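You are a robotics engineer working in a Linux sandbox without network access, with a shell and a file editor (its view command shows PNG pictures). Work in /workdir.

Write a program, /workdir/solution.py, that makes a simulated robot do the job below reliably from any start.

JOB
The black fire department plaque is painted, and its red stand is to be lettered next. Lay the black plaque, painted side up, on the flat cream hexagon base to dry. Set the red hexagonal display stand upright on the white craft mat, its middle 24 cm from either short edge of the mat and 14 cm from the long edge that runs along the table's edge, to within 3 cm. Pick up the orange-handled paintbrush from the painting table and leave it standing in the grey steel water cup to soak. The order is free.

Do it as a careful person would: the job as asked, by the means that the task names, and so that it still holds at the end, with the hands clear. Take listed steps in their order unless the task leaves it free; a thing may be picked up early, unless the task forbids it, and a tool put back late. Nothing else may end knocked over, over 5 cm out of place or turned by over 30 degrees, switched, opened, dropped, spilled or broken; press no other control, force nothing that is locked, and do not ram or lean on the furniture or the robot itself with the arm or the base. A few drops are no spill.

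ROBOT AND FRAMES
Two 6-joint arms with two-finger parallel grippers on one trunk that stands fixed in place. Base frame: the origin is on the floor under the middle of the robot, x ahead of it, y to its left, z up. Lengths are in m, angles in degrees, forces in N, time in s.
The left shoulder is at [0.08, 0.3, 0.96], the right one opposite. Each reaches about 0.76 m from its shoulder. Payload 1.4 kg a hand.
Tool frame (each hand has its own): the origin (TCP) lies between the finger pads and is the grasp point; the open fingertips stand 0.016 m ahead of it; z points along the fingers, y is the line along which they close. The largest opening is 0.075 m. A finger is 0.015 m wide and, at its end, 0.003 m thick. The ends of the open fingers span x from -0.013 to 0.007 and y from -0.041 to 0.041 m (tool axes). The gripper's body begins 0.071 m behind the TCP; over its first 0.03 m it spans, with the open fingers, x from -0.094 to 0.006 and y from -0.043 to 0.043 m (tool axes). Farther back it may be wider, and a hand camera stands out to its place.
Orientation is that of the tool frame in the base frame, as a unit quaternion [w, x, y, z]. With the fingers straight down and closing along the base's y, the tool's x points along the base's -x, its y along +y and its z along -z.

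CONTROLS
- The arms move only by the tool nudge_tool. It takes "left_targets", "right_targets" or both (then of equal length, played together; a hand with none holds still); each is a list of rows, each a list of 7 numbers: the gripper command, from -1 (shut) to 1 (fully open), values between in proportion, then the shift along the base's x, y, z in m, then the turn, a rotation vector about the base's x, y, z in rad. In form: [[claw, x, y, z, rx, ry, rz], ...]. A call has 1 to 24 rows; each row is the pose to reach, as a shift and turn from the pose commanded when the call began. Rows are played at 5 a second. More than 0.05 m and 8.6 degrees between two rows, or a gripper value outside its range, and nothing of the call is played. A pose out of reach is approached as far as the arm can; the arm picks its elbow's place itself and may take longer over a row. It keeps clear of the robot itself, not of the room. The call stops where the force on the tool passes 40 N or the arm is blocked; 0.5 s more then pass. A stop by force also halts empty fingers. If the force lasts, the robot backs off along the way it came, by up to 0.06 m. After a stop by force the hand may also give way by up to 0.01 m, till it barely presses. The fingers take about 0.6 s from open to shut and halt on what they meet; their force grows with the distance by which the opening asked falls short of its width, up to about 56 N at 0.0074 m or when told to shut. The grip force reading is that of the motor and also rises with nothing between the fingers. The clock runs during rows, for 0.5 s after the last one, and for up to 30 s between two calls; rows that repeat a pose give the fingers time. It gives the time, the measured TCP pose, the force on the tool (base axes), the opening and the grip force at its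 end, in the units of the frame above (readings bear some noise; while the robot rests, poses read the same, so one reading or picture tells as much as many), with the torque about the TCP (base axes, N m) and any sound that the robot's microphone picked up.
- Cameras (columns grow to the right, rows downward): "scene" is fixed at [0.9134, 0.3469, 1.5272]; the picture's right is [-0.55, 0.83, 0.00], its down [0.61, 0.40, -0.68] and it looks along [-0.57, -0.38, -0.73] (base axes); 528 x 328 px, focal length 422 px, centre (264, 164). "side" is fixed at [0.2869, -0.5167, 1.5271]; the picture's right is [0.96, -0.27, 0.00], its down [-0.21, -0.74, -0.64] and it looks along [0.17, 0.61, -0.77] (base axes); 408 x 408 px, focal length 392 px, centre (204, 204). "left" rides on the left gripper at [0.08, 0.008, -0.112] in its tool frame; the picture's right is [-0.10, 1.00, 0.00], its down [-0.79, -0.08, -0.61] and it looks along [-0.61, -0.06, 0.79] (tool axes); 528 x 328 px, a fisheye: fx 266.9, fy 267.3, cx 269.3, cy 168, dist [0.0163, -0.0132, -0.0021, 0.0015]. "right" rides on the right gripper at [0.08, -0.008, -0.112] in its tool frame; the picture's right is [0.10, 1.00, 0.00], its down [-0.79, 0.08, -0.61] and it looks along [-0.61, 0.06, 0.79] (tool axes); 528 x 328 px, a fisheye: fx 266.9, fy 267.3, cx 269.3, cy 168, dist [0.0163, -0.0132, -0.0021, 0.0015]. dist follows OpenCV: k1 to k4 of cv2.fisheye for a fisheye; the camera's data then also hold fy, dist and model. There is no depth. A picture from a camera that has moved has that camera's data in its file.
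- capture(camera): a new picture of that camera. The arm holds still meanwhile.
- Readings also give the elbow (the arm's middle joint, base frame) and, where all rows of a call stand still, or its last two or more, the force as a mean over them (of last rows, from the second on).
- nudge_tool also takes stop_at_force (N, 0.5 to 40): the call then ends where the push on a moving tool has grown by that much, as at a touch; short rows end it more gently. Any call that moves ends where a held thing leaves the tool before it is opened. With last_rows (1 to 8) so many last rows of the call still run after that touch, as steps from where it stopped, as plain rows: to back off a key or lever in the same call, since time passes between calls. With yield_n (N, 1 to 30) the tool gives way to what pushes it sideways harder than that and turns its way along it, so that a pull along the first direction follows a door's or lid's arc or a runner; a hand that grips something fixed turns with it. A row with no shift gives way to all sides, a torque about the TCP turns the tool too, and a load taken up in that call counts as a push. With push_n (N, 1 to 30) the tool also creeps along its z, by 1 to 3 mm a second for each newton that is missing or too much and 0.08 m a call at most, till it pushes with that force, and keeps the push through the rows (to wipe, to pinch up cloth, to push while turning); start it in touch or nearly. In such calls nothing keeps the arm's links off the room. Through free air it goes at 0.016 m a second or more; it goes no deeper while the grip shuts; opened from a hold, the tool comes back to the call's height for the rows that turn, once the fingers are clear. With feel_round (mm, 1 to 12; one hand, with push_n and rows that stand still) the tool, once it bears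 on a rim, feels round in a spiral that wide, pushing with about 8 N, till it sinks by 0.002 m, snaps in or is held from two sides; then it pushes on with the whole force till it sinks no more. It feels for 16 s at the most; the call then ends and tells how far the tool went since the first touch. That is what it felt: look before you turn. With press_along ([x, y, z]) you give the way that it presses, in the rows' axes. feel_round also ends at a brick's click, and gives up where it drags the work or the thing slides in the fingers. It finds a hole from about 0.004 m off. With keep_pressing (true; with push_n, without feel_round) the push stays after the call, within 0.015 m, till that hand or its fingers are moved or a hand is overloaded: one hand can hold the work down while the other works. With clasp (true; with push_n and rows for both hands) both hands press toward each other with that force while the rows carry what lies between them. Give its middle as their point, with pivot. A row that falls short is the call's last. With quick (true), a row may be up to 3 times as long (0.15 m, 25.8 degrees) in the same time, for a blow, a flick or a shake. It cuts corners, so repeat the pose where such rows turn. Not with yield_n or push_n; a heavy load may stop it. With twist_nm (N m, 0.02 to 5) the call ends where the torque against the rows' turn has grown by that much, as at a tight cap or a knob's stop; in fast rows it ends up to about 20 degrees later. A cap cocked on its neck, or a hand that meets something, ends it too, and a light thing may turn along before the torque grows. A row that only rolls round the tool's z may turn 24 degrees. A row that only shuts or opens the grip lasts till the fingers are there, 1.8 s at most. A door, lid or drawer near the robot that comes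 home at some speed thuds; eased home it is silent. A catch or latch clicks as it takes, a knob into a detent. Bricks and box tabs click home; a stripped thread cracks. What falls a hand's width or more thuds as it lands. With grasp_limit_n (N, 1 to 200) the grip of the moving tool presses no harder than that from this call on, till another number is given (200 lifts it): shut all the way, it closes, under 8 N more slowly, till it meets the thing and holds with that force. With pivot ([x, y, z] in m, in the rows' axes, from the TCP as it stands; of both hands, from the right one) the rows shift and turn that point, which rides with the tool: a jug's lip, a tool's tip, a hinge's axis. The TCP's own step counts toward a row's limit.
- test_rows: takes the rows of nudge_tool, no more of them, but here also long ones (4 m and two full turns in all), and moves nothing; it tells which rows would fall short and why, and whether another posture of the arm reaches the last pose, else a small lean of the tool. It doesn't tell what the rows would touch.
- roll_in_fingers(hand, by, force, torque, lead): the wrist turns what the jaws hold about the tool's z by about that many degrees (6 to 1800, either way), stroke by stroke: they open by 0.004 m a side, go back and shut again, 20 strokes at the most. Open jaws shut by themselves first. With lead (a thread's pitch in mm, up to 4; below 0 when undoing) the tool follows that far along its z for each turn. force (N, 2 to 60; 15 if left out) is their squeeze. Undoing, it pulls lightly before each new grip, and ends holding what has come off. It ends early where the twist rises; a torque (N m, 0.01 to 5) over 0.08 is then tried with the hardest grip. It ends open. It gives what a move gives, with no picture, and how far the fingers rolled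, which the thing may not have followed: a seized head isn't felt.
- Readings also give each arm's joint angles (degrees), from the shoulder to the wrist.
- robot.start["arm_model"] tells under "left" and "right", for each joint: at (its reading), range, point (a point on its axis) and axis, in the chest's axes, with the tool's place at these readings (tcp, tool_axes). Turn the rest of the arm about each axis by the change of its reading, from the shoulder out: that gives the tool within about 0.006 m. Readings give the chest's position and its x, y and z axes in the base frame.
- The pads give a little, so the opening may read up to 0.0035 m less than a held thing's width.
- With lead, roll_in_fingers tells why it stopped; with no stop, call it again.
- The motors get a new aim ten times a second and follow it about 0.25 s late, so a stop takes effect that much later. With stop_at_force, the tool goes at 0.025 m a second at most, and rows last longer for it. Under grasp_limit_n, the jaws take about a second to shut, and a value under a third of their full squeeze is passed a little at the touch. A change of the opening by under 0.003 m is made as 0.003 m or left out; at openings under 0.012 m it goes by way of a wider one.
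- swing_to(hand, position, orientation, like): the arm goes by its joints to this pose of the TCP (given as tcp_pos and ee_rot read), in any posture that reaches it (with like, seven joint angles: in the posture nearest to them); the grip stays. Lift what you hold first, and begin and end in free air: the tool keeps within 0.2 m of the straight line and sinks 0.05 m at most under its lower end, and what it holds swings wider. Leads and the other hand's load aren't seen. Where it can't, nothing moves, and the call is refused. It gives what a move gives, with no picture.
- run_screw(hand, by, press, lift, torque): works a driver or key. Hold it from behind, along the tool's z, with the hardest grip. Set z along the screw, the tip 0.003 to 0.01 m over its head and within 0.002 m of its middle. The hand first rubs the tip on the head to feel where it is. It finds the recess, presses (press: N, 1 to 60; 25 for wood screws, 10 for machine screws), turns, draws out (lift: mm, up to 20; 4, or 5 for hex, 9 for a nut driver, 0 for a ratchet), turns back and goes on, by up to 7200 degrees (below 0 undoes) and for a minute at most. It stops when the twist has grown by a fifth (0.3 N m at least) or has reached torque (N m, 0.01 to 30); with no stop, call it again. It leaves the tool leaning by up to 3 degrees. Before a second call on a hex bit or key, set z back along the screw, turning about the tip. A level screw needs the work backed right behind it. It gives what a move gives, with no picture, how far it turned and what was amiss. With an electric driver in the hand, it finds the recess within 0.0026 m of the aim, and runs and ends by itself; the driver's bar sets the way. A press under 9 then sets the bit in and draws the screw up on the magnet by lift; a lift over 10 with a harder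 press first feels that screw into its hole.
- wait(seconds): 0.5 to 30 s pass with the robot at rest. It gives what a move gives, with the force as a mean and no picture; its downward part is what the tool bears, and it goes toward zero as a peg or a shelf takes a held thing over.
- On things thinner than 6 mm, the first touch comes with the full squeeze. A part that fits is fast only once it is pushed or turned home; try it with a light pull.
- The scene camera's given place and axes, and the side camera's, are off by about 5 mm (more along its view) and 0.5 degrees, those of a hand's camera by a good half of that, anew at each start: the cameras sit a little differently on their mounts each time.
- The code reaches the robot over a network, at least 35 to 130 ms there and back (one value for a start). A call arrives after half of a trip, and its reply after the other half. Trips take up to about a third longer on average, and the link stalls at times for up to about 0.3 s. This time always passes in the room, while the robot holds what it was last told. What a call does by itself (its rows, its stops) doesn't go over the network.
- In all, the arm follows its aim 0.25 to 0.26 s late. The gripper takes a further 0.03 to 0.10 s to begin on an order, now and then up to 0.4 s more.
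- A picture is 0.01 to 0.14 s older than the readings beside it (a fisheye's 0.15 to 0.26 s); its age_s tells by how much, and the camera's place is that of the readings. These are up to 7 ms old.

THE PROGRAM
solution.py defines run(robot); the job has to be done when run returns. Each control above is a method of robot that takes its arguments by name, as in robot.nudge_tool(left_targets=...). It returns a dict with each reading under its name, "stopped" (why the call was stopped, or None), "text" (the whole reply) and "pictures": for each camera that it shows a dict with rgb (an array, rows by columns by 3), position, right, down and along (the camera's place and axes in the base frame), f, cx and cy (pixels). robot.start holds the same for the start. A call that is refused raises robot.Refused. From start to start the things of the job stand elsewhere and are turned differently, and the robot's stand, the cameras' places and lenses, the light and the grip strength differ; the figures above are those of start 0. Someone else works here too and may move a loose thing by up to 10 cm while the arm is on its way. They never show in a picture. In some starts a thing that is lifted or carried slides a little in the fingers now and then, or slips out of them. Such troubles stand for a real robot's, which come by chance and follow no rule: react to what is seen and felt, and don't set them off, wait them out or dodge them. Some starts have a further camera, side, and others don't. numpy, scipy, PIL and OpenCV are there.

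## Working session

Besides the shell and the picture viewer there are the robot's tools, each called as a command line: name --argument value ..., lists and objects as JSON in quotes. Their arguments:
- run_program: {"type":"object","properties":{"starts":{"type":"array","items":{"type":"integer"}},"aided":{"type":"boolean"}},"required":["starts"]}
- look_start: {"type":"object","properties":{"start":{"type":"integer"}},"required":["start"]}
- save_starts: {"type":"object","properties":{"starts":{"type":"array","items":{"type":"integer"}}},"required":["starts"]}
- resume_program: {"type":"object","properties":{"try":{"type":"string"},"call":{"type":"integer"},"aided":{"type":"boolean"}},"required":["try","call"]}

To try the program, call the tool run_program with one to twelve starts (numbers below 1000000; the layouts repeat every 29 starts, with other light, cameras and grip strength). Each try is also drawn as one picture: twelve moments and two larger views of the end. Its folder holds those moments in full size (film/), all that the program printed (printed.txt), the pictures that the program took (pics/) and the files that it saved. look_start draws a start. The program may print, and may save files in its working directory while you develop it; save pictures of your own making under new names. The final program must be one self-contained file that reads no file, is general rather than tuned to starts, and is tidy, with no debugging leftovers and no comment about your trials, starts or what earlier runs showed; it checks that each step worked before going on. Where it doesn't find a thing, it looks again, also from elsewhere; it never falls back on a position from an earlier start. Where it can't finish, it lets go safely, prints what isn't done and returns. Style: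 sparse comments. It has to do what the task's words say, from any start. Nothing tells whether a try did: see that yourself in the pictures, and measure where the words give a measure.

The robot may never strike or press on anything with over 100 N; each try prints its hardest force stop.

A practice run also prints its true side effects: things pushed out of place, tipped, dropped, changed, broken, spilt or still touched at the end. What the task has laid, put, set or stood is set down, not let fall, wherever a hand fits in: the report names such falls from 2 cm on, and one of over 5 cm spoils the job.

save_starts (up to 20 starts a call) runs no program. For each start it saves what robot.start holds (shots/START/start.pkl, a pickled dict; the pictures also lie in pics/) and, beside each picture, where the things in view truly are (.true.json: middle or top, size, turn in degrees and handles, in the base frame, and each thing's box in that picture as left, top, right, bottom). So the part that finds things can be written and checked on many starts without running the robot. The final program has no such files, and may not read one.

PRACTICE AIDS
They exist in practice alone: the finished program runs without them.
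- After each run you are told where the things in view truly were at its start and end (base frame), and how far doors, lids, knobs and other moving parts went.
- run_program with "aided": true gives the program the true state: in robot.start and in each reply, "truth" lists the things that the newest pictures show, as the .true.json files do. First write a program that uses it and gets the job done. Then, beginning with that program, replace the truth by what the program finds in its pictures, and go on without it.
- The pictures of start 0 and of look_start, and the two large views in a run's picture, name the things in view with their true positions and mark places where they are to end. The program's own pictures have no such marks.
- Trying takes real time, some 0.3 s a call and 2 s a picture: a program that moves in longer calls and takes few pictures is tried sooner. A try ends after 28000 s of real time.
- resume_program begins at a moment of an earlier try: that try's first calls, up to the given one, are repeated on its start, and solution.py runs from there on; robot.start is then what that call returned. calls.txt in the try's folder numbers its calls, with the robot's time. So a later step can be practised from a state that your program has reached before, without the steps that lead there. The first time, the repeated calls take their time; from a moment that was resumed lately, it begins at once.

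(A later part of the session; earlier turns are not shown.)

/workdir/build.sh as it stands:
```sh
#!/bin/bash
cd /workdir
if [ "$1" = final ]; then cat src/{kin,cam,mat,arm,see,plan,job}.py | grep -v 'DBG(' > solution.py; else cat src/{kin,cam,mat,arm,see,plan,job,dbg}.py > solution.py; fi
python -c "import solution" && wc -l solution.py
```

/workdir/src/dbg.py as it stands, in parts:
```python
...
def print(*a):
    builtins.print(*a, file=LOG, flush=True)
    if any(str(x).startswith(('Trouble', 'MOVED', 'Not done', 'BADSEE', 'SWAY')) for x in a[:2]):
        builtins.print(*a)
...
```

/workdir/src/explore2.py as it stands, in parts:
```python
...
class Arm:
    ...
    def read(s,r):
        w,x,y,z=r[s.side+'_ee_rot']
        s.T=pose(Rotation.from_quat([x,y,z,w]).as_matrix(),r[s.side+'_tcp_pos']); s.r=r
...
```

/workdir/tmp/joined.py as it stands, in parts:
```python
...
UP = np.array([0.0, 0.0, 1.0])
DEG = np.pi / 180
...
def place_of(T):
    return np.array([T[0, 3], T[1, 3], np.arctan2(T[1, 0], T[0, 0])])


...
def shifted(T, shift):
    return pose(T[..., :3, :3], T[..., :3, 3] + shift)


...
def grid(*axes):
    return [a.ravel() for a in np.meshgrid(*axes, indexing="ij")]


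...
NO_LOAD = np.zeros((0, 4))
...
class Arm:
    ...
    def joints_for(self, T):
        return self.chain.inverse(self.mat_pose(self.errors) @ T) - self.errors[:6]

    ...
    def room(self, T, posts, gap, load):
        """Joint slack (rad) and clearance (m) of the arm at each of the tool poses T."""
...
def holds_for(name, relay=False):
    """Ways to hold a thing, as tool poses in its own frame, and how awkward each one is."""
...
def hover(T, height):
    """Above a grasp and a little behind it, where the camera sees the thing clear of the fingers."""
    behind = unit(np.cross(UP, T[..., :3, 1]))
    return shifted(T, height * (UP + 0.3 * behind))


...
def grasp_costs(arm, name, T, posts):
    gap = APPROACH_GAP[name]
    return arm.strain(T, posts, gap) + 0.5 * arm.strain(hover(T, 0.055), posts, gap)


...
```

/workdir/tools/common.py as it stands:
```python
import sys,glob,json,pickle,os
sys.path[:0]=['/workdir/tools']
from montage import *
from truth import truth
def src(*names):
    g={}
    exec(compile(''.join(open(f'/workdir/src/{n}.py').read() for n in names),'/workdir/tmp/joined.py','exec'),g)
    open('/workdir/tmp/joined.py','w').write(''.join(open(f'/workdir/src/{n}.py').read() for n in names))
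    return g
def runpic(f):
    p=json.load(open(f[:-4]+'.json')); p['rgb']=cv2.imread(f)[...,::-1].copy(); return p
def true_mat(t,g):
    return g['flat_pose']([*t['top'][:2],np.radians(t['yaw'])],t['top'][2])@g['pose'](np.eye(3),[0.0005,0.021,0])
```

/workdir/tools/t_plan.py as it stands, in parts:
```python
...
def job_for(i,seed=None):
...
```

View /workdir/runs/018_start1/film.png

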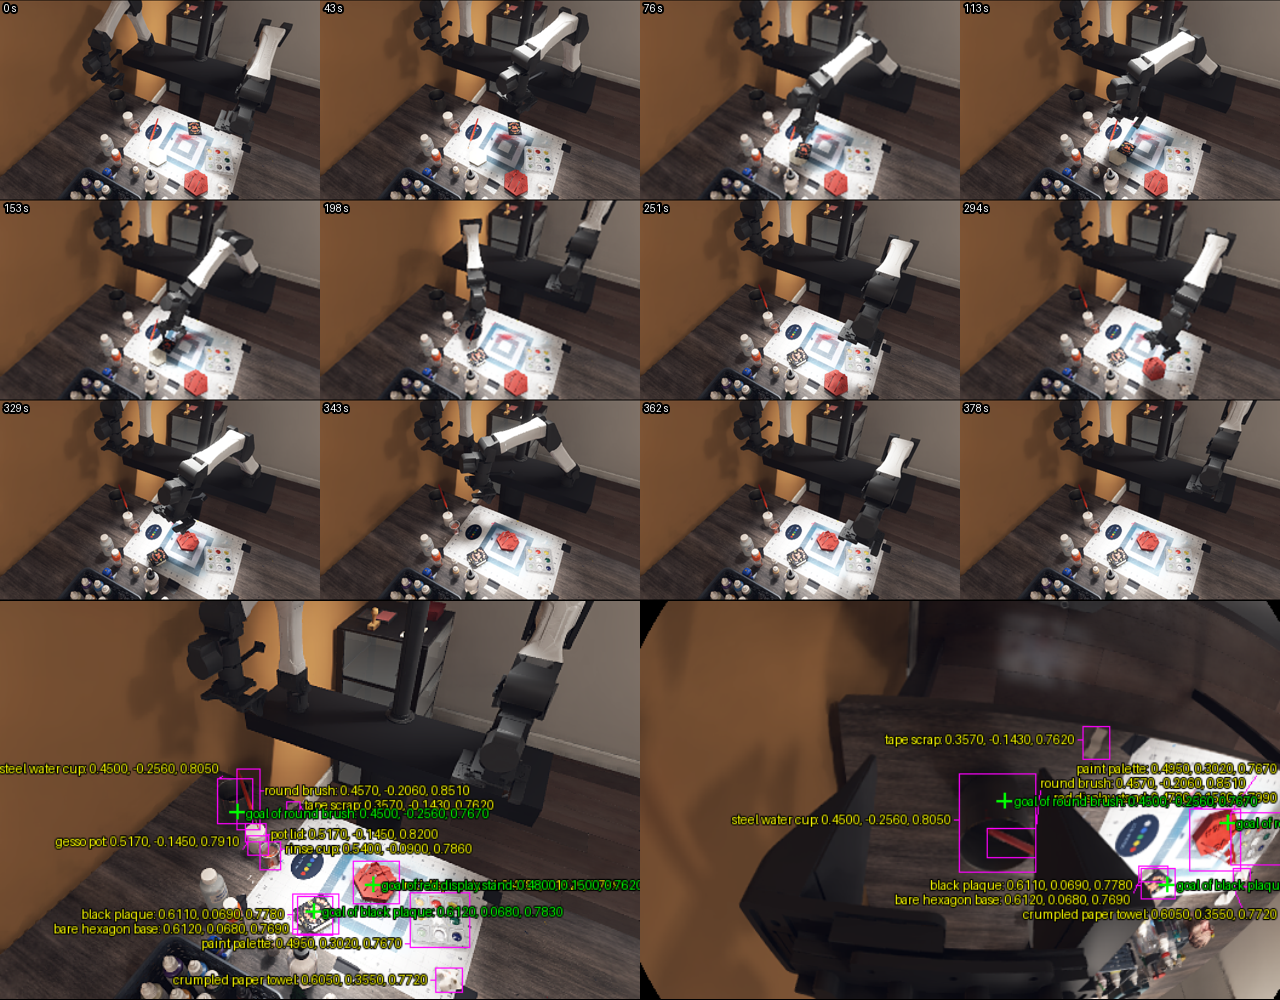

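```bash
cd /workdir && sed -i "s/^INJECT = .*/INJECT = {}/" src/dbg.py && ./build.sh
```

```text
1730 solution.py
```

run_program --starts '[32,40,49,54,55,57]' --aided true

```text
start 32: the program ran to its end; ended at 277 s after 208 calls; force stops 0; side effects: none; picture: runs/019_start32/film.png
truly, at the start (base frame, m): black plaque middle [0.343, 0.078, 0.764], turned -116.0 degrees; bare hexagon base middle [0.494, 0.22, 0.769], turned -101.0 degrees; red display stand middle [0.407, 0.346, 0.799], turned -36.0 degrees; craft mat top [0.375, 0.163, 0.762], turned -45.0 degrees; round brush middle [0.526, 0.064, 0.766], turned -142.0 degrees; steel water cup middle [0.619, -0.228, 0.805], turned 140.0 degrees; crumpled paper towel middle [0.318, 0.397, 0.772], its own corners [[0.335, 0.375, 0.77], [0.342, 0.408, 0.769], [0.3, 0.417, 0.764], [0.295, 0.387, 0.769]], 57% lying open; paint palette middle [0.28, 0.28, 0.767], turned -24.0 degrees; nozzle cap middle [0.58, 0.309, 0.891], turned -100.0 degrees; bottle cap middle [0.551, 0.387, 0.831], turned -129.0 degrees; monkey bust middle [0.462, 0.45, 0.806], turned -45.0 degrees; bottle cap middle [0.576, 0.268, 0.824], turned -133.0 degrees; water squeeze bottle middle [0.58, 0.309, 0.819], turned -100.0 degrees; used paper towel middle [0.364, 0.461, 0.772], its own corners [[0.397, 0.453, 0.767], [0.369, 0.492, 0.773], [0.339, 0.479, 0.763], [0.353, 0.433, 0.766]], 71% lying open; thinner bottle middle [0.551, 0.387, 0.794], turned -129.0 degrees; yellow paint bottle middle [0.576, 0.268, 0.79], turned -133.0 degrees
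truly, at the end (base frame, m): black plaque middle [0.496, 0.221, 0.778], turned -155.0 degrees; bare hexagon base middle [0.498, 0.222, 0.769], turned -101.0 degrees; red display stand middle [0.372, 0.156, 0.799], turned -66.0 degrees; craft mat top [0.375, 0.163, 0.762], turned -45.0 degrees; round brush middle [0.608, -0.209, 0.836], turned -71.0 degrees; steel water cup middle [0.619, -0.228, 0.805], turned 139.0 degrees; paint palette middle [0.28, 0.28, 0.767], turned -24.0 degrees; crumpled paper towel middle [0.318, 0.397, 0.772], its own corners [[0.335, 0.375, 0.77], [0.342, 0.408, 0.769], [0.3, 0.417, 0.764], [0.295, 0.387, 0.769]], 57% lying open; used paper towel middle [0.364, 0.461, 0.772], its own corners [[0.397, 0.453, 0.767], [0.369, 0.492, 0.773], [0.339, 0.479, 0.763], [0.353, 0.433, 0.766]], 71% lying open; monkey bust middle [0.462, 0.45, 0.806], turned -45.0 degrees; black bottle cap middle [0.427, 0.466, 0.766], turned -45.0 degrees; nozzle cap middle [0.58, 0.309, 0.891], turned -100.0 degrees; bottle cap middle [0.551, 0.387, 0.831], turned -129.0 degrees; bottle cap middle [0.576, 0.268, 0.824], turned -133.0 degrees; rescue worker figure middle [0.431, 0.525, 0.792], turned -45.0 degrees; thinner bottle middle [0.551, 0.387, 0.794], turned -129.0 degrees
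MOVED brush during brush 104 [-36.1 -41.7  17.    0.    0. ]
Trouble: stopped in row 5 (left hand): the held thing left the tool; the commanded pose is now the measured one
MOVED stand during stand 165 [18.4 -9.9 -2.   0.   0. ]

start 40: the program ran to its end; ended at 365 s after 318 calls; force stops 0; side effects: none; picture: runs/019_start40/film.png
truly, at the start (base frame, m): black plaque middle [0.362, 0.0, 0.764], turned 54.0 degrees; bare hexagon base middle [0.523, 0.127, 0.769], turned -45.0 degrees; red display stand middle [0.406, 0.278, 0.799], turned 45.0 degrees; craft mat top [0.375, 0.092, 0.762], turned -45.0 degrees; round brush middle [0.545, 0.023, 0.766], turned -129.0 degrees; steel water cup middle [0.441, -0.11, 0.807], turned -77.0 degrees; monkey bust middle [0.462, 0.379, 0.806], turned -45.0 degrees; crumpled paper towel middle [0.318, 0.326, 0.772], its own corners [[0.335, 0.304, 0.77], [0.342, 0.338, 0.769], [0.3, 0.346, 0.764], [0.295, 0.316, 0.769]], 57% lying open; used paper towel middle [0.364, 0.39, 0.772], its own corners [[0.397, 0.382, 0.767], [0.369, 0.421, 0.773], [0.339, 0.408, 0.763], [0.353, 0.362, 0.766]], 71% lying open; black bottle cap middle [0.427, 0.395, 0.766], turned -45.0 degrees; bottle cap middle [0.551, 0.316, 0.831], turned -129.0 degrees; explorer figure middle [0.519, 0.361, 0.791], turned -45.0 degrees; thinner bottle middle [0.551, 0.316, 0.794], turned -129.0 degrees; tape scrap middle [0.495, -0.202, 0.762], its own corners [[0.483, -0.219, 0.76], [0.516, -0.196, 0.762], [0.507, -0.184, 0.762], [0.474, -0.207, 0.76]], 100% lying open; rescue worker figure middle [0.431, 0.454, 0.792], turned -45.0 degrees; paint palette middle [0.28, 0.209, 0.767], turned -24.0 degrees
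truly, at the end (base frame, m): black plaque middle [0.525, 0.128, 0.778], turned 134.0 degrees; bare hexagon base middle [0.524, 0.127, 0.769], turned -45.0 degrees; red display stand middle [0.373, 0.091, 0.799], turned 13.0 degrees; craft mat top [0.375, 0.092, 0.762], turned -45.0 degrees; round brush middle [0.545, 0.023, 0.766], turned -129.0 degrees; steel water cup middle [0.45, -0.099, 0.807], turned -80.0 degrees; crumpled paper towel middle [0.318, 0.326, 0.772], its own corners [[0.335, 0.304, 0.77], [0.342, 0.338, 0.769], [0.3, 0.346, 0.764], [0.295, 0.316, 0.769]], 57% lying open; paint palette middle [0.271, 0.206, 0.767], turned -25.0 degrees; used paper towel middle [0.364, 0.39, 0.772], its own corners [[0.397, 0.382, 0.767], [0.369, 0.421, 0.773], [0.339, 0.408, 0.763], [0.353, 0.362, 0.766]], 71% lying open; monkey bust middle [0.462, 0.379, 0.806], turned -45.0 degrees; black bottle cap middle [0.427, 0.395, 0.766], turned -45.0 degrees; rescue worker figure middle [0.431, 0.454, 0.792], turned -45.0 degrees; bottle cap middle [0.551, 0.316, 0.831], turned -129.0 degrees; nozzle cap middle [0.58, 0.238, 0.891], turned -100.0 degrees; tape scrap middle [0.495, -0.202, 0.762], its own corners [[0.483, -0.219, 0.76], [0.516, -0.196, 0.762], [0.507, -0.184, 0.762], [0.474, -0.207, 0.76]], 100% lying open; explorer figure middle [0.519, 0.361, 0.791], turned -45.0 degrees
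MOVED plaque during plaque 36 [22.6 65.1  0.   0.   0. ]
Trouble: the plaque is not where it was
Trouble: something is in the way beside the brush
Trouble: something is in the way beside the brush
Trouble: something is in the way beside the brush
Trouble: something is in the way beside the brush
Trouble: the right hand has met something
MOVED stand during stand 173 [ 104.7 -152.7  -30.     0.     0. ]
Trouble: the stand did not come to rest where it should
Trouble: the left hand has met something
MOVED stand during stand 190 [-96.9 147.8  31.    0.    0. ]
Trouble: the brush is not where it was
Trouble: something is in the way beside the brush
Trouble: the brush is not where it was
Trouble: the brush is not where it was
Trouble: the brush is not where it was
Not done: standing the brush in the cup

start 49: the program ran to its end; ended at 214 s after 159 calls; force stops 0; side effects: none; picture: runs/019_start49/film.png
truly, at the start (base frame, m): black plaque middle [0.432, -0.026, 0.764], turned -107.0 degrees; bare hexagon base middle [0.559, 0.092, 0.769], turned -45.0 degrees; red display stand middle [0.466, 0.223, 0.799], turned -36.0 degrees; craft mat top [0.41, 0.057, 0.762], turned -45.0 degrees; round brush middle [0.569, -0.037, 0.766], turned 46.0 degrees; steel water cup middle [0.651, -0.305, 0.805], turned 110.0 degrees; crumpled paper towel middle [0.354, 0.291, 0.772], its own corners [[0.37, 0.269, 0.77], [0.377, 0.302, 0.769], [0.335, 0.311, 0.764], [0.33, 0.281, 0.769]], 57% lying open; used paper towel middle [0.399, 0.355, 0.772], its own corners [[0.432, 0.347, 0.767], [0.404, 0.386, 0.773], [0.374, 0.373, 0.763], [0.389, 0.327, 0.766]], 71% lying open; monkey bust middle [0.498, 0.343, 0.806], turned -45.0 degrees; black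 bottle cap middle [0.462, 0.36, 0.766], turned -45.0 degrees; rescue worker figure middle [0.467, 0.419, 0.792], turned -45.0 degrees; tape scrap middle [0.53, -0.237, 0.762], its own corners [[0.518, -0.255, 0.76], [0.551, -0.232, 0.762], [0.543, -0.22, 0.762], [0.51, -0.242, 0.76]], 100% lying open; paint palette middle [0.315, 0.174, 0.767], turned -24.0 degrees; explorer figure middle [0.555, 0.326, 0.791], turned -45.0 degrees; bottle cap middle [0.587, 0.281, 0.831], turned -129.0 degrees; thinner bottle middle [0.587, 0.281, 0.794], turned -129.0 degrees
truly, at the end (base frame, m): black plaque middle [0.562, 0.099, 0.778], turned -64.0 degrees; bare hexagon base middle [0.558, 0.096, 0.769], turned -46.0 degrees; red display stand middle [0.411, 0.054, 0.799], turned -64.0 degrees; craft mat top [0.41, 0.057, 0.762], turned -45.0 degrees; round brush middle [0.632, -0.312, 0.836], turned 18.0 degrees; steel water cup middle [0.651, -0.305, 0.805], turned 109.0 degrees; crumpled paper towel middle [0.354, 0.291, 0.772], its own corners [[0.37, 0.269, 0.77], [0.377, 0.302, 0.769], [0.335, 0.311, 0.764], [0.33, 0.281, 0.769]], 57% lying open; used paper towel middle [0.399, 0.355, 0.772], its own corners [[0.432, 0.347, 0.767], [0.404, 0.386, 0.773], [0.374, 0.373, 0.763], [0.389, 0.327, 0.766]], 71% lying open; paint palette middle [0.315, 0.174, 0.767], turned -24.0 degrees; monkey bust middle [0.498, 0.343, 0.806], turned -45.0 degrees; black bottle cap middle [0.462, 0.36, 0.766], turned -45.0 degrees; rescue worker figure middle [0.467, 0.419, 0.792], turned -45.0 degrees; tape scrap middle [0.53, -0.237, 0.762], its own corners [[0.518, -0.255, 0.76], [0.551, -0.232, 0.762], [0.543, -0.22, 0.762], [0.51, -0.242, 0.76]], 100% lying open; bottle cap middle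 [0.587, 0.281, 0.831], turned -129.0 degrees; explorer figure middle [0.555, 0.326, 0.791], turned -45.0 degrees; bottle cap middle [0.579, 0.398, 0.827], turned -75.0 degrees

start 54: the program ran to its end; ended at 238 s after 181 calls; force stops 0; side effects: none; picture: runs/019_start54/film.png
truly, at the start (base frame, m): black plaque middle [0.445, 0.071, 0.764], turned -148.0 degrees; bare hexagon base middle [0.583, 0.13, 0.769], turned -88.0 degrees; red display stand middle [0.501, 0.258, 0.799], turned -36.0 degrees; craft mat top [0.445, 0.092, 0.762], turned -45.0 degrees; round brush middle [0.583, -0.021, 0.766], turned -140.0 degrees; steel water cup middle [0.698, -0.268, 0.805], turned 159.0 degrees; crumpled paper towel middle [0.389, 0.326, 0.772], its own corners [[0.406, 0.304, 0.77], [0.412, 0.338, 0.769], [0.371, 0.346, 0.764], [0.365, 0.316, 0.769]], 57% lying open; used paper towel middle [0.435, 0.39, 0.772], its own corners [[0.468, 0.382, 0.767], [0.439, 0.421, 0.773], [0.41, 0.408, 0.763], [0.424, 0.362, 0.766]], 71% lying open; paint palette middle [0.35, 0.209, 0.767], turned -24.0 degrees; monkey bust middle [0.533, 0.379, 0.806], turned -45.0 degrees; black bottle cap middle [0.498, 0.395, 0.766], turned -45.0 degrees; rescue worker figure middle [0.502, 0.454, 0.792], turned -45.0 degrees; explorer figure middle [0.59, 0.361, 0.791], turned -45.0 degrees; bottle cap middle [0.622, 0.316, 0.831], turned -129.0 degrees; tape scrap middle [0.566, -0.202, 0.762], its own corners [[0.553, -0.219, 0.76], [0.587, -0.196, 0.762], [0.578, -0.184, 0.762], [0.545, -0.207, 0.76]], 100% lying open; thinner bottle middle [0.622, 0.316, 0.794], turned -129.0 degrees
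truly, at the end (base frame, m): black plaque middle [0.583, 0.132, 0.778], turned -76.0 degrees; bare hexagon base middle [0.583, 0.131, 0.769], turned -88.0 degrees; red display stand middle [0.451, 0.089, 0.799], turned -54.0 degrees; craft mat top [0.445, 0.092, 0.762], turned -45.0 degrees; round brush middle [0.714, -0.254, 0.836], turned -135.0 degrees; steel water cup middle [0.698, -0.268, 0.805], turned 159.0 degrees; crumpled paper towel middle [0.389, 0.326, 0.772], its own corners [[0.406, 0.304, 0.77], [0.412, 0.338, 0.769], [0.371, 0.346, 0.764], [0.365, 0.316, 0.769]], 57% lying open; paint palette middle [0.35, 0.209, 0.767], turned -24.0 degrees; used paper towel middle [0.435, 0.39, 0.772], its own corners [[0.468, 0.382, 0.767], [0.439, 0.421, 0.773], [0.41, 0.408, 0.763], [0.424, 0.362, 0.766]], 71% lying open; monkey bust middle [0.533, 0.379, 0.806], turned -45.0 degrees; black bottle cap middle [0.498, 0.395, 0.766], turned -45.0 degrees; rescue worker figure middle [0.502, 0.454, 0.792], turned -45.0 degrees; tape scrap middle [0.566, -0.202, 0.762], its own corners [[0.553, -0.219, 0.76], [0.587, -0.196, 0.762], [0.578, -0.184, 0.762], [0.545, -0.207, 0.76]], 100% lying open; bottle cap middle [0.622, 0.316, 0.831], turned -129.0 degrees; explorer figure middle [0.59, 0.361, 0.791], turned -45.0 degrees; nozzle cap middle [0.651, 0.238, 0.891], turned -100.0 degrees
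MOVED brush during brush 99 [-141.4  -89.1   75.     0.     0. ]

start 55: the program ran to its end; ended at 252 s after 190 calls; force stops 0; side effects: none; picture: runs/019_start55/film.png
truly, at the start (base frame, m): black plaque middle [0.447, 0.041, 0.764], turned -14.0 degrees; bare hexagon base middle [0.551, 0.104, 0.769], turned 145.0 degrees; red display stand middle [0.43, 0.258, 0.799], turned -36.0 degrees; craft mat top [0.375, 0.092, 0.762], turned -45.0 degrees; round brush middle [0.482, -0.05, 0.766], turned -128.0 degrees; steel water cup middle [0.66, -0.205, 0.805], turned 131.0 degrees; monkey bust middle [0.462, 0.379, 0.806], turned -45.0 degrees; crumpled paper towel middle [0.318, 0.326, 0.772], its own corners [[0.335, 0.304, 0.77], [0.342, 0.338, 0.769], [0.3, 0.346, 0.764], [0.295, 0.316, 0.769]], 57% lying open; used paper towel middle [0.364, 0.39, 0.772], its own corners [[0.397, 0.382, 0.767], [0.369, 0.421, 0.773], [0.339, 0.408, 0.763], [0.353, 0.362, 0.766]], 71% lying open; black bottle cap middle [0.427, 0.395, 0.766], turned -45.0 degrees; bottle cap middle [0.551, 0.316, 0.831], turned -129.0 degrees; explorer figure middle [0.519, 0.361, 0.791], turned -45.0 degrees; thinner bottle middle [0.551, 0.316, 0.794], turned -129.0 degrees; tape scrap middle [0.495, -0.202, 0.762], its own corners [[0.483, -0.219, 0.76], [0.516, -0.196, 0.762], [0.507, -0.184, 0.762], [0.474, -0.207, 0.76]], 100% lying open; paint palette middle [0.28, 0.209, 0.767], turned -24.0 degrees; rescue worker figure middle [0.431, 0.454, 0.792], turned -45.0 degrees
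truly, at the end (base frame, m): black plaque middle [0.55, 0.108, 0.778], turned 125.0 degrees; bare hexagon base middle [0.55, 0.108, 0.769], turned 144.0 degrees; red display stand middle [0.376, 0.088, 0.799], turned -66.0 degrees; craft mat top [0.375, 0.092, 0.762], turned -45.0 degrees; round brush middle [0.667, -0.186, 0.836], turned -109.0 degrees; steel water cup middle [0.66, -0.205, 0.805], turned 131.0 degrees; crumpled paper towel middle [0.318, 0.326, 0.772], its own corners [[0.335, 0.304, 0.77], [0.342, 0.338, 0.769], [0.3, 0.346, 0.764], [0.295, 0.316, 0.769]], 57% lying open; paint palette middle [0.28, 0.209, 0.767], turned -24.0 degrees; used paper towel middle [0.364, 0.39, 0.772], its own corners [[0.397, 0.382, 0.767], [0.369, 0.421, 0.773], [0.339, 0.408, 0.763], [0.353, 0.362, 0.766]], 71% lying open; monkey bust middle [0.462, 0.379, 0.806], turned -45.0 degrees; black bottle cap middle [0.427, 0.395, 0.766], turned -45.0 degrees; rescue worker figure middle [0.431, 0.454, 0.792], turned -45.0 degrees; bottle cap middle [0.551, 0.316, 0.831], turned -129.0 degrees; nozzle cap middle [0.58, 0.238, 0.891], turned -100.0 degrees; tape scrap middle [0.495, -0.202, 0.762], its own corners [[0.483, -0.219, 0.76], [0.516, -0.196, 0.762], [0.507, -0.184, 0.762], [0.474, -0.207, 0.76]], 100% lying open; explorer figure middle [0.519, 0.361, 0.791], turned -45.0 degrees
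MOVED brush during brush 106 [-142.1  -12.    63.     0.     0. ]

start 57: the program ran to its end; ended at 249 s after 184 calls; force stops 0; side effects: none; picture: runs/019_start57/film.png
truly, at the start (base frame, m): black plaque middle [0.432, -0.093, 0.764], turned 176.0 degrees; bare hexagon base middle [0.578, 0.085, 0.769], turned 51.0 degrees; red display stand middle [0.472, 0.211, 0.799], turned -54.0 degrees; craft mat top [0.445, 0.021, 0.762], turned -45.0 degrees; round brush middle [0.555, -0.078, 0.766], turned -137.0 degrees; steel water cup middle [0.618, -0.216, 0.805], turned -127.0 degrees; used paper towel middle [0.435, 0.32, 0.772], its own corners [[0.468, 0.311, 0.767], [0.439, 0.35, 0.773], [0.41, 0.337, 0.763], [0.424, 0.291, 0.766]], 71% lying open; crumpled paper towel middle [0.389, 0.255, 0.772], its own corners [[0.406, 0.234, 0.77], [0.412, 0.267, 0.769], [0.371, 0.276, 0.764], [0.365, 0.246, 0.769]], 57% lying open; monkey bust middle [0.533, 0.308, 0.806], turned -45.0 degrees; black bottle cap middle [0.498, 0.325, 0.766], turned -45.0 degrees; rescue worker figure middle [0.502, 0.384, 0.792], turned -45.0 degrees; tape scrap middle [0.566, -0.272, 0.762], its own corners [[0.553, -0.29, 0.76], [0.587, -0.267, 0.762], [0.578, -0.255, 0.762], [0.545, -0.278, 0.76]], 100% lying open; paint palette middle [0.35, 0.138, 0.767], turned -24.0 degrees; explorer figure middle [0.59, 0.29, 0.791], turned -45.0 degrees; bottle cap middle [0.614, 0.363, 0.827], turned -75.0 degrees; bottle cap middle [0.622, 0.245, 0.831], turned -129.0 degrees
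truly, at the end (base frame, m): black plaque middle [0.581, 0.081, 0.778], turned -74.0 degrees; bare hexagon base middle [0.58, 0.081, 0.769], turned 51.0 degrees; red display stand middle [0.448, 0.018, 0.799], turned -87.0 degrees; craft mat top [0.445, 0.021, 0.762], turned -45.0 degrees; round brush middle [0.63, -0.2, 0.836], turned -129.0 degrees; steel water cup middle [0.618, -0.216, 0.805], turned -127.0 degrees; crumpled paper towel middle [0.389, 0.255, 0.772], its own corners [[0.406, 0.234, 0.77], [0.412, 0.267, 0.769], [0.371, 0.276, 0.764], [0.365, 0.246, 0.769]], 57% lying open; used paper towel middle [0.435, 0.32, 0.772], its own corners [[0.468, 0.311, 0.767], [0.439, 0.35, 0.773], [0.41, 0.337, 0.763], [0.424, 0.291, 0.766]], 71% lying open; paint palette middle [0.35, 0.138, 0.767], turned -24.0 degrees; monkey bust middle [0.533, 0.308, 0.806], turned -45.0 degrees; black bottle cap middle [0.498, 0.325, 0.766], turned -45.0 degrees; rescue worker figure middle [0.502, 0.384, 0.792], turned -45.0 degrees; tape scrap middle [0.566, -0.272, 0.762], its own corners [[0.553, -0.29, 0.76], [0.587, -0.267, 0.762], [0.578, -0.255, 0.762], [0.545, -0.278, 0.76]], 100% lying open; bottle cap middle [0.614, 0.363, 0.827], turned -75.0 degrees; explorer figure middle [0.59, 0.29, 0.791], turned -45.0 degrees; bottle cap middle [0.622, 0.245, 0.831], turned -129.0 degrees
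MOVED brush during brush 101 [-112.4  -44.5   52.     0.     0. ]
```

```bash
cd /workdir && awk '/PLAN brush/{f=1} f' runs/019_start40/log.txt | grep -v 'marks\|way up' | cut -c1-165 | head -48; echo ...; awk '/PLAN stand/{f=1} f' runs/019_start40/log.txt | grep -v 'marks\|way up' | cut -c1-165 | head -42; grep 'PLAN brush' runs/010_start11/log.txt
```

```text
[88 110s] PLAN brush 3.19 right lean 40 B to [ 35. -30.   0.]
[91 120s] look#40 r placed 211/343 innov [ 2.8 -3.7 -1.7 -0.1 -0.1 -0.2] res [ 0.9 -1.1 -0.1 -0.   0.  -0.1]
[91 120s] spot brush v40/1 0.44 (true 0.44 other 0.30) err [-1.2 -0.1  0.5 -0.3]  
[92 122s] send r 5 [ 4.1 -2.  21.4  0.5 -1.1 -0.2] [-5.9, -4.4, 4.8] None {}
      truth: cup now [ 187.6 -110.1  -31.    49.     9. ] was [ 189.  -117.2  -32.    45.     0. ]
[93 122s] look#41 r placed 176/300 innov [ 1.4 -1.1  0.7  0.  -0.1 -0.1] res [ 0.7 -0.7  0.3 -0.   0.  -0. ]
[93 122s] spot brush v41/1 0.44 (true 0.44 other 0.34) err [-0.8 -0.   0.5 -0.3]  
[93 122s] down 3.6 -4.8 47.3 lag 21.4 12.0
[94 123s] send r 2 [ 7.2  0.1 26.5  1.  -1.8 -0.2] [-4.7, -3.3, 4.6] None {}
[94 123s] down 4.3 -1.1 48.4 lag 26.5 12.0
Trouble: something is in the way beside the brush
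[95 125s] send r 6 [ -0.8  -3.2 -13.9  -0.6   0.8  -0.2] [-7.8, -6.3, -2.7] None {}
      truth: cup now [ 188.3 -112.2  -32.    45.     0. ] was [ 187.6 -110.1  -31.    49.     9. ]
[97 127s] look#42 r placed 382/561 innov [ 0.   0.6 -1.1  0.   0.1  0.2] res [ 0.2  0.2 -0.6  0.   0.1  0.1]
[99 127s] spot brush v44/3 0.47 (true 0.48 other 0.35) err [-0.6 -1.6  0.5 -0.5]  
[101 130s] look#45 r placed 430/651 innov [-1.5  2.  -1.3  0.4  0.   0.3] res [-1.   1.2 -1.3  0.3 -0.   0.2]
[103 130s] spot cup v47/3 0.52 (true 0.52 other 0.29) err [ 0.9 -1.7 -2.   0. ]  
[103 130s] PLAN brush 3.38 right lean 40 B to [ 35. -30.   0.]
[105 134s] look#48 r placed 209/331 innov [ 1.  -2.2 -0.1 -0.2  0.1 -0.1] res [ 0.6 -1.   0.1 -0.1  0.1 -0.1]
[105 134s] spot brush v48/1 0.43 (true 0.43 other 0.33) err [-0.7 -0.4  0.5 -0.3]  
[106 136s] send r 5 [ 4.2  0.2 23.2  0.7 -1.3 -0.5] [-5.3, -3.8, 4.7] None {}
      truth: cup now [ 188.3 -106.6  -32.    48.     7. ] was [ 188.3 -112.2  -32.    45.     0. ]
[107 136s] look#49 r placed 171/294 innov [ 0.8 -0.8  0.9 -0.  -0.  -0.1] res [ 0.5 -0.6  0.5 -0.1  0.  -0.1]
[107 136s] spot brush v49/1 0.44 (true 0.44 other 0.32) err [-0.7 -0.4  0.5 -0.3]  
[107 136s] down 0.8 -1.9 49.1 lag 23.2 12.0
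[108 137s] send r 2 [ 5.9  2.2 28.   1.1 -1.9 -0.5] [-3.2, -2.4, 5.8] None {}
[108 137s] down 0.7 0.7 49.8 lag 28.0 12.0
Trouble: something is in the way beside the brush
      truth: cup now [ 188.3 -110.8  -32.    45.     0. ] was [ 188.3 -106.6  -32.    48.     7. ]
[111 141s] look#50 r placed 380/562 innov [-0.2  0.3 -0.6  0.2 -0.1  0.1] res [-0.   0.1 -0.4  0.1 -0.   0.1]
[113 141s] spot brush v52/3 0.47 (true 0.47 other 0.34) err [-0.5 -2.8  0.5 -0.5]  
[115 143s] look#53 r placed 437/652 innov [-1.5  1.9 -0.9  0.2  0.   0.3] res [-1.   1.3 -0.9  0.2 -0.   0.2]
[117 143s] spot cup v55/3 0.53 (true 0.53 other 0.31) err [ 0.9 -1.1 -2.   0. ]  
[117 143s] PLAN brush 3.94 right lean 40 B to [ 35. -30.   0.]
[119 148s] look#56 r placed 213/335 innov [ 1.  -1.9 -0.  -0.1  0.1 -0.1] res [ 0.6 -1.1  0.1 -0.1  0.1 -0.1]
[119 148s] spot brush v56/1 0.43 (true 0.44 other 0.34) err [-0.8  0.2  0.5 -0.3]  
[120 150s] send r 5 [ 4.5  2.  23.6  1.  -1.4 -0.6] [-5.4, -4.3, 4.9] None {}
      truth: cup now [ 187.6 -103.   -31.    50.    10. ] was [ 188.3 -110.8  -32.    45.     0. ]
[121 150s] look#57 r placed 170/285 innov [ 0.5 -0.9  1.  -0.1  0.  -0.1] res [ 0.4 -0.8  0.6 -0.1  0.  -0.1]
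[121 150s] spot brush v57/1 0.43 (true 0.44 other 0.31) err [-0.3 -0.2  0.5 -0.1]  
[121 150s] down 0.8 0.5 48.8 lag 23.6 12.0
[122 151s] send r 2 [ 5.8  2.5 28.   1.2 -1.7 -0.7] [-3.9, -1.7, 6.3] None {}
[122 151s] down 1.4 1.8 49.2 lag 28.0 12.0
Trouble: something is in the way beside the brush
      truth: cup now [ 188.3 -108.   -32.    45.     0. ] was [ 187.6 -103.   -31.    50.    10. ]
[125 155s] look#58 r placed 386/563 innov [-0.2 -0.1 -0.4  0.1  0.   0.2] res [-0.1 -0.2 -0.3  0.1  0.   0.1]
[127 155s] spot brush v60/3 0.47 (true 0.47 other 0.33) err [-0.2 -1.8  0.5 -0.4]  
[129 157s] look#61 r placed 443/656 innov [-1.1  2.1 -0.9  0.2 -0.   0.3] res [-0.8  1.5 -0.9  0.2 -0.   0.2]
...
[161 190s] PLAN stand 1.62 left lean 10 A to [  0.  -24.5   0. ]
[163 194s] look#80 l placed 335/479 innov [ 0.3 -1.4  1.5  0.2 -0.1 -0.2] res [ 0.3 -0.9  1.5  0.2 -0.1 -0.1]
[163 194s] spot stand v80/1 0.40 (true 0.40 other 0.06) err [ 0.3 -0.6 -0.   2. ]  
[165 195s] look#81 l placed 292/411 innov [-0.7 -0.   1.6  0.2 -0.2  0.1] res [-0.6 -0.3  1.4  0.1 -0.2  0. ]
[165 195s] spot stand v81/1 0.40 (true 0.40 other 0.12) err [ 0.5 -1.7 -0.  -1.7]  
[168 198s] at goal [ 0.1 -0.3 -0.5 -0.1 -0.  -0.1]
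[169 198s] look#82 l placed 243/339 innov [-0.9 -0.3  1.6  0.2 -0.2  0.1] res [-0.7 -0.3  1.5  0.2 -0.2  0.1]
[169 198s] spot stand v82/1 0.38 (true 0.38 other 0.10) err [ 0.4 -1.5 -0.  -1. ]  
[170 202s] opening 30.7
[171 203s] opening 30.7
[171 203s] PLAN stand 0.02 left lean 10 B to [  0.  -24.5   0. ]
[172 206s] opening 30.7
MOVED stand during stand 173 [ 104.7 -152.7  -30.     0.     0. ]
      truth: stand now [ -5.4 -20.3  60.   37.    0. ] was [-110.1  132.4   90.    37.     0. ]
[173 206s] look#83 l placed 320/466 innov [-0.6 -0.   0.2  0.3  0.2  0.2] res [-0.3 -0.   0.1  0.2  0.1  0.1]
[173 206s] INHAND stand v83 0.21 seen-true [-1.   1.3 29. ] exp-true [ 5.  -1.8 29. ] tilt true 0.0 seen 0.3 exp 0.3
[175 209s] send l 4 [ 4.9  3.6 27.6  0.1 -1.5 -0.1] [-2.7, 2.9, 12.5] None {}
[175 209s] down 0.3 1.5 27.3 lag 27.6 12.0
[175 209s] at goal [ 0.3  1.5 27.3  0.7 -0.2 -0. ]
Trouble: the stand did not come to rest where it should
[176 211s] send l 3 [ 4.9  3.6 27.6  0.1 -1.5 -0.1] [-2.6, 4.2, 13.1] None {}
[179 216s] send l 3 [-0.5 -7.1 13.6 -0.9 -0.4 -0. ] [-0.8, -2.0, 7.6] None {}
[180 218s] send l 4 [-2.2 -9.4 28.8 -1.6 -0.2  0. ] [-3.0, -2.7, 16.3] None {}
Trouble: the left hand has met something
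[184 223s] send l 3 [ 3.  -1.4 27.5 -0.3 -1.1  0.2] [1.0, 0.6, 15.8] None {}
[184 223s] down -0.1 0.1 26.7 lag 27.5 12.0
MOVED stand during stand 190 [-96.9 147.8  31.    0.    0. ]
      truth: stand now [-102.3  127.5   91.    37.     0. ] was [ -5.4 -20.3  60.   37.    0. ]
[190 233s] look#84 l placed 435/584 innov [ 0.6 -0.9  1.2 -0.1 -0.4 -0.2] res [ 0.5 -0.6  1.1 -0.1 -0.3 -0.1]
[192 233s] spot stand v86/3 0.41 (true 0.41 other 0.09) err [-1.4 -0.4 -0.   0.3]  
[192 233s] PLAN stand 1.05 left lean 10 A to [  0.  -24.5   0. ]
[194 236s] look#87 l placed 343/490 innov [ 0.3 -0.9  1.   0.1 -0.1 -0.1] res [ 0.2 -0.8  1.1  0.1 -0.1 -0.1]
[194 236s] spot stand v87/1 0.40 (true 0.40 other 0.10) err [ 0.2 -0.7 -0.  -1.3]  
[196 237s] look#88 l placed 297/398 innov [-0.7  0.1  1.3  0.2 -0.1  0.2] res [-0.6 -0.2  1.1  0.1 -0.1  0.1]
[196 237s] spot stand v88/1 0.40 (true 0.40 other 0.11) err [ 1.  -1.4 -0.   1.2]  
[199 241s] at goal [-0.4 -1.  -0.4 -0.1  0.   0.3]
[200 241s] look#89 l placed 267/361 innov [-0.7  0.4  0.8  0.1 -0.2  0.1] res [-0.6  0.3  0.8  0.1 -0.2  0.1]
[200 241s] spot stand v89/1 0.38 (true 0.38 other 0.10) err [ 0.4 -1.5 -0.   1.8]  
[201 244s] opening 30.7
[202 246s] opening 30.7
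[202 246s] PLAN stand 0.01 left lean 10 B to [  0.  -24.5   0. ]
[203 249s] opening 30.7
[73 90s] PLAN brush 3.13 right lean 40 B to [ 35. -30.   0.]
[86 112s] PLAN brush 0.06 right lean 40 B to [ 35. -30.   0.]
[97 128s] PLAN brush 0.2 left lean 0 B to [203.3 -99.5  84.8]
[112 149s] PLAN brush 0.2 left lean -1 B to [203.3 -99.5  84.8]
```

View /workdir/runs/019_start40/film.png

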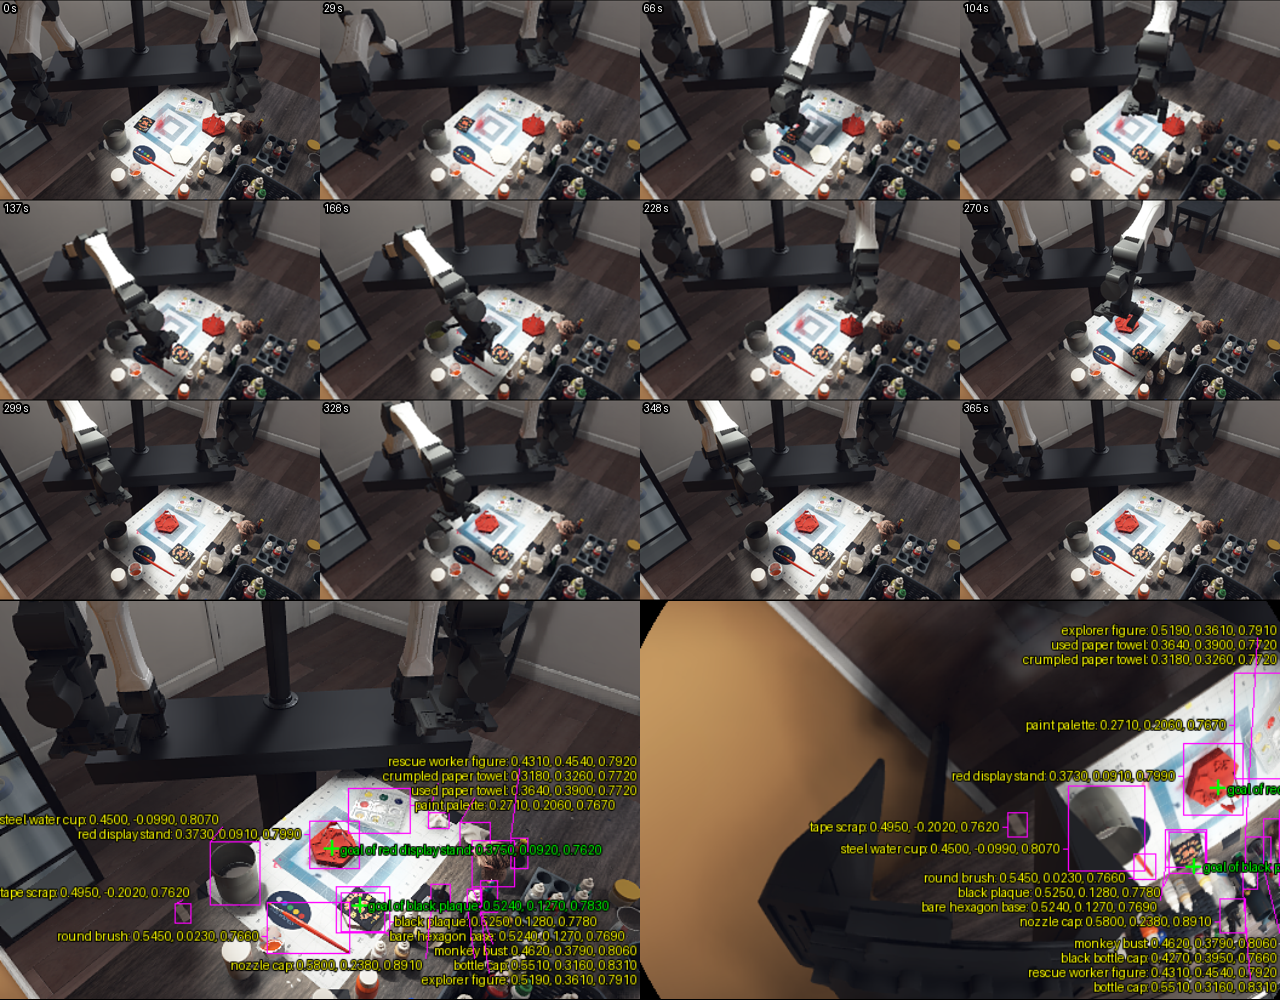

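```bash
cd /workdir && cat tools/t_plan.py; cat > tools/t11.py <<'E'
import sys; sys.argv=['x','[]']
exec(open('/workdir/tools/t_plan.py').read())
job=job_for(11)
job.at['plaque']=shifted(job.at['base'],UP*0.014)
holds,awk=holds_for('brush',True)
heading, lean, x = grid([0, np.pi], np.arange(-30, 41, 10) * DEG, [0, 0.025, -0.025, -0.05, 0.045, -0.07])
print({k:(place_of(v)*[1e3,1e3,57.3]).round() for k,v in job.at.items()})
posts=job.posts('brush')
for arm in job.arms:
    T=job.at['brush']@holds
    c=grasp_costs(arm,'brush',T,posts)
    s,cl=arm.room(T,posts,0.036,NO_LOAD); s2,cl2=arm.room(hover(T,0.055),posts,0.036,NO_LOAD)
    for k in np.argsort(c+awk)[:8]:
        print(arm.side,f'h{heading[k]/DEG:4.0f} lean{lean[k]/DEG:4.0f} x{x[k]*1e3:4.0f} cost {c[k]:.2f}+{awk[k]:.2f} slack {s[k]/DEG:.0f} {s2[k]/DEG:.0f} clear {cl[k]*1e3:.0f} {cl2[k]*1e3:.0f}',(arm.joints_for(T[k])/DEG).round())
    for k in np.flatnonzero((abs(lean)<0.2)&(x==0.025)):
        print('   ',arm.side,f'h{heading[k]/DEG:4.0f} lean{lean[k]/DEG:4.0f} x{x[k]*1e3:4.0f} cost {c[k]:.2f}+{awk[k]:.2f} slack {s[k]/DEG:.0f} {s2[k]/DEG:.0f} clear {cl[k]*1e3:.0f} {cl2[k]*1e3:.0f}',(arm.joints_for(T[k])/DEG).round())
E
python tools/t11.py
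```

```text
import sys,time; sys.path[:0]=['/workdir/tools']
from common import *
G=src('kin','cam','mat','arm','see','plan','job'); G['DBG']=lambda *a:None
globals().update({k:v for k,v in G.items() if not k.startswith('__')})
NAMES = {'plaque': 'black plaque', 'base': 'bare hexagon base', 'stand': 'red display stand', 'brush': 'round brush', 'cup': 'steel water cup'}
class Fake:
    Refused=KeyError
    def __init__(s,i): s.start=pickle.load(open(f'/workdir/shots/{i}/start.pkl','rb'))
def job_for(i,seed=None):
    T=truth(i); m=T['craft mat']; M=true_mat(m,G); job=Job(Fake(i))
    for a in job.arms:
        a.mat=M
        if seed is not None: a.errors[3:6]=np.random.default_rng(seed+i).normal(0,2.5,3)*DEG
    for k,n in NAMES.items():
        if n not in T: T=truth(i+29)
        p=apply(inv(M),[T[n]['centre']])[0]; job.at[k]=flat_pose([*p[:2],(T[n]['yaw']-m['yaw'])*DEG])
    return job
def desc(job,name,c):
    if c.arm is None: return f'{name[:2]} inf'
    e=[np.degrees(c.arm.joints_for(X)[2]) for X in (job.at[name]@c.hold,hover(job.at[name]@c.hold,.055),c.placing@c.hold,shifted(c.placing@c.hold,UP*(.115 if c.placing[2,2]<.9 else .028)))]
    return f'{name[:2]} {c.arm.side[0]} {c.cost:4.2f} el {min(e[:2]):3.0f} {min(e[2:]):3.0f} x{c.hold[0,3]*1e3:3.0f} y{c.hold[1,3]*1e3:3.0f}'
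if __name__=='__main__':
  for i in eval(sys.argv[1]):
    job=job_for(i,eval(sys.argv[2]) if len(sys.argv)>2 else None); t=time.time(); out=[]
    c=job.plan('plaque',level_goals(*job.at['base'][:2,3],BASE_HEIGHT,job.posts('plaque','base'))); out.append(desc(job,'plaque',c)); job.at['plaque']=c.placing
    g=cup_goals(job.at['cup'],job.posts('brush')); c=job.plan('brush',g); out.append(desc(job,'brush',c))
    if c.cost>1.2:
        r=job.plan('brush',relay_goals(job.arms,g),True); out.append('relay '+desc(job,'brush',r))
    del job.at['brush']
    out.insert(1,desc(job,'stand',job.plan('stand',stand_goals(job.posts('stand')))))
    print(f'{i:2d}',' | '.join(out),'%.0fs'%(time.time()-t),flush=True)
{'plaque': array([ 79., 108.,   0.]), 'base': array([ 79., 108.,   0.]), 'stand': array([-110.,  132.,   90.]), 'brush': array([168.,  50., -84.]), 'cup': array([ 189., -117.,  -32.])}
left h   0 lean -30 x   0 cost inf+0.33 slack -20 -20 clear -6 17 [ 43.  88.  14.  80. 120. -86.]
left h   0 lean -30 x  25 cost inf+0.48 slack -20 -20 clear -29 2 [ 45.  88.  14.  81. 120. -83.]
left h   0 lean -30 x -25 cost inf+0.48 slack -20 -20 clear -8 19 [ 40.  88.  14.  78. 120. -89.]
left h   0 lean -30 x -50 cost inf+0.63 slack -20 -20 clear -9 20 [ 37.  88.  14.  77. 120. -92.]
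left h   0 lean -30 x  45 cost inf+0.60 slack -20 -20 clear -49 -5 [ 47.  88.  14.  83. 120. -80.]
left h   0 lean -30 x -70 cost inf+0.75 slack -20 -20 clear -12 21 [ 35.  88.  14.  76. 120. -94.]
left h   0 lean -20 x   0 cost inf+0.15 slack -20 -20 clear -2 18 [ 40.  86.  14.  80. 110. -89.]
left h   0 lean -20 x  25 cost inf+0.30 slack -20 -20 clear -18 15 [ 43.  86.  14.  81. 110. -86.]
    left h   0 lean -10 x  25 cost inf+0.19 slack -20 -20 clear -7 16 [ 40.  85.  14.  82. 100. -89.]
    left h   0 lean   0 x  25 cost inf+0.15 slack -20 -20 clear 0 16 [ 37.  84.  14.  82.  90. -92.]
    left h   0 lean  10 x  25 cost inf+0.19 slack -20 -20 clear 3 17 [ 34.  83.  14.  84.  80. -95.]
    left h 180 lean -10 x  25 cost inf+0.19 slack -20 -20 clear 4 14 [25. 85. 14. 84. 80. 76.]
    left h 180 lean   0 x  25 cost inf+0.15 slack -20 -20 clear 3 14 [28. 84. 14. 82. 90. 79.]
    left h 180 lean  10 x  25 cost inf+0.19 slack -20 -20 clear 2 14 [ 31.  83.  14.  82. 100.  82.]
right h 180 lean  40 x -50 cost 2.18+0.88 slack 18 23 clear 5 1 [ 33.  68.  52.  22.  78. -14.]
right h 180 lean  20 x  45 cost 4.44+0.42 slack 21 24 clear -11 14 [ 32.  63.  55.  43.  83. -18.]
right h 180 lean  30 x -25 cost 4.40+0.48 slack 3 10 clear -5 18 [ 33.  73.  37.  41.  81. -16.]
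right h 180 lean  20 x  25 cost 5.08+0.30 slack 7 12 clear -11 14 [ 32.  70.  41.  50.  84. -18.]
right h 180 lean  40 x -25 cost 6.63+0.73 slack 32 36 clear -16 -4 [ 32.  61.  65.  15.  78. -15.]
right h 180 lean  30 x   0 cost 9.77+0.33 slack 22 26 clear -30 16 [ 32.  64.  55.  32.  81. -17.]
right h 180 lean  30 x  25 cost 11.27+0.48 slack 34 37 clear -34 14 [ 31.  57.  68.  26.  80. -17.]
right h 180 lean  30 x  45 cost 11.26+0.60 slack 43 45 clear -34 14 [ 30.  53.  77.  22.  80. -18.]
    right h   0 lean -10 x  25 cost inf+0.19 slack -42 -42 clear -7 16 [ 30.  58.  67.  45.  86. 160.]
    right h   0 lean   0 x  25 cost inf+0.15 slack -42 -43 clear 0 16 [ 31.  70.  42.  69.  90. 160.]
    right h   0 lean  10 x  25 cost inf+0.19 slack -44 -44 clear 3 17 [ 32.  83.  14.  92.  93. 162.]
    right h 180 lean -10 x  25 cost inf+0.19 slack -20 -20 clear 4 14 [ 35.  86.  14.  90.  93. -16.]
    right h 180 lean   0 x  25 cost inf+0.15 slack -20 -20 clear 3 14 [ 34.  84.  14.  82.  90. -17.]
    right h 180 lean  10 x  25 cost inf+0.19 slack -20 -20 clear 2 14 [ 33.  83.  14.  73.  87. -17.]
```

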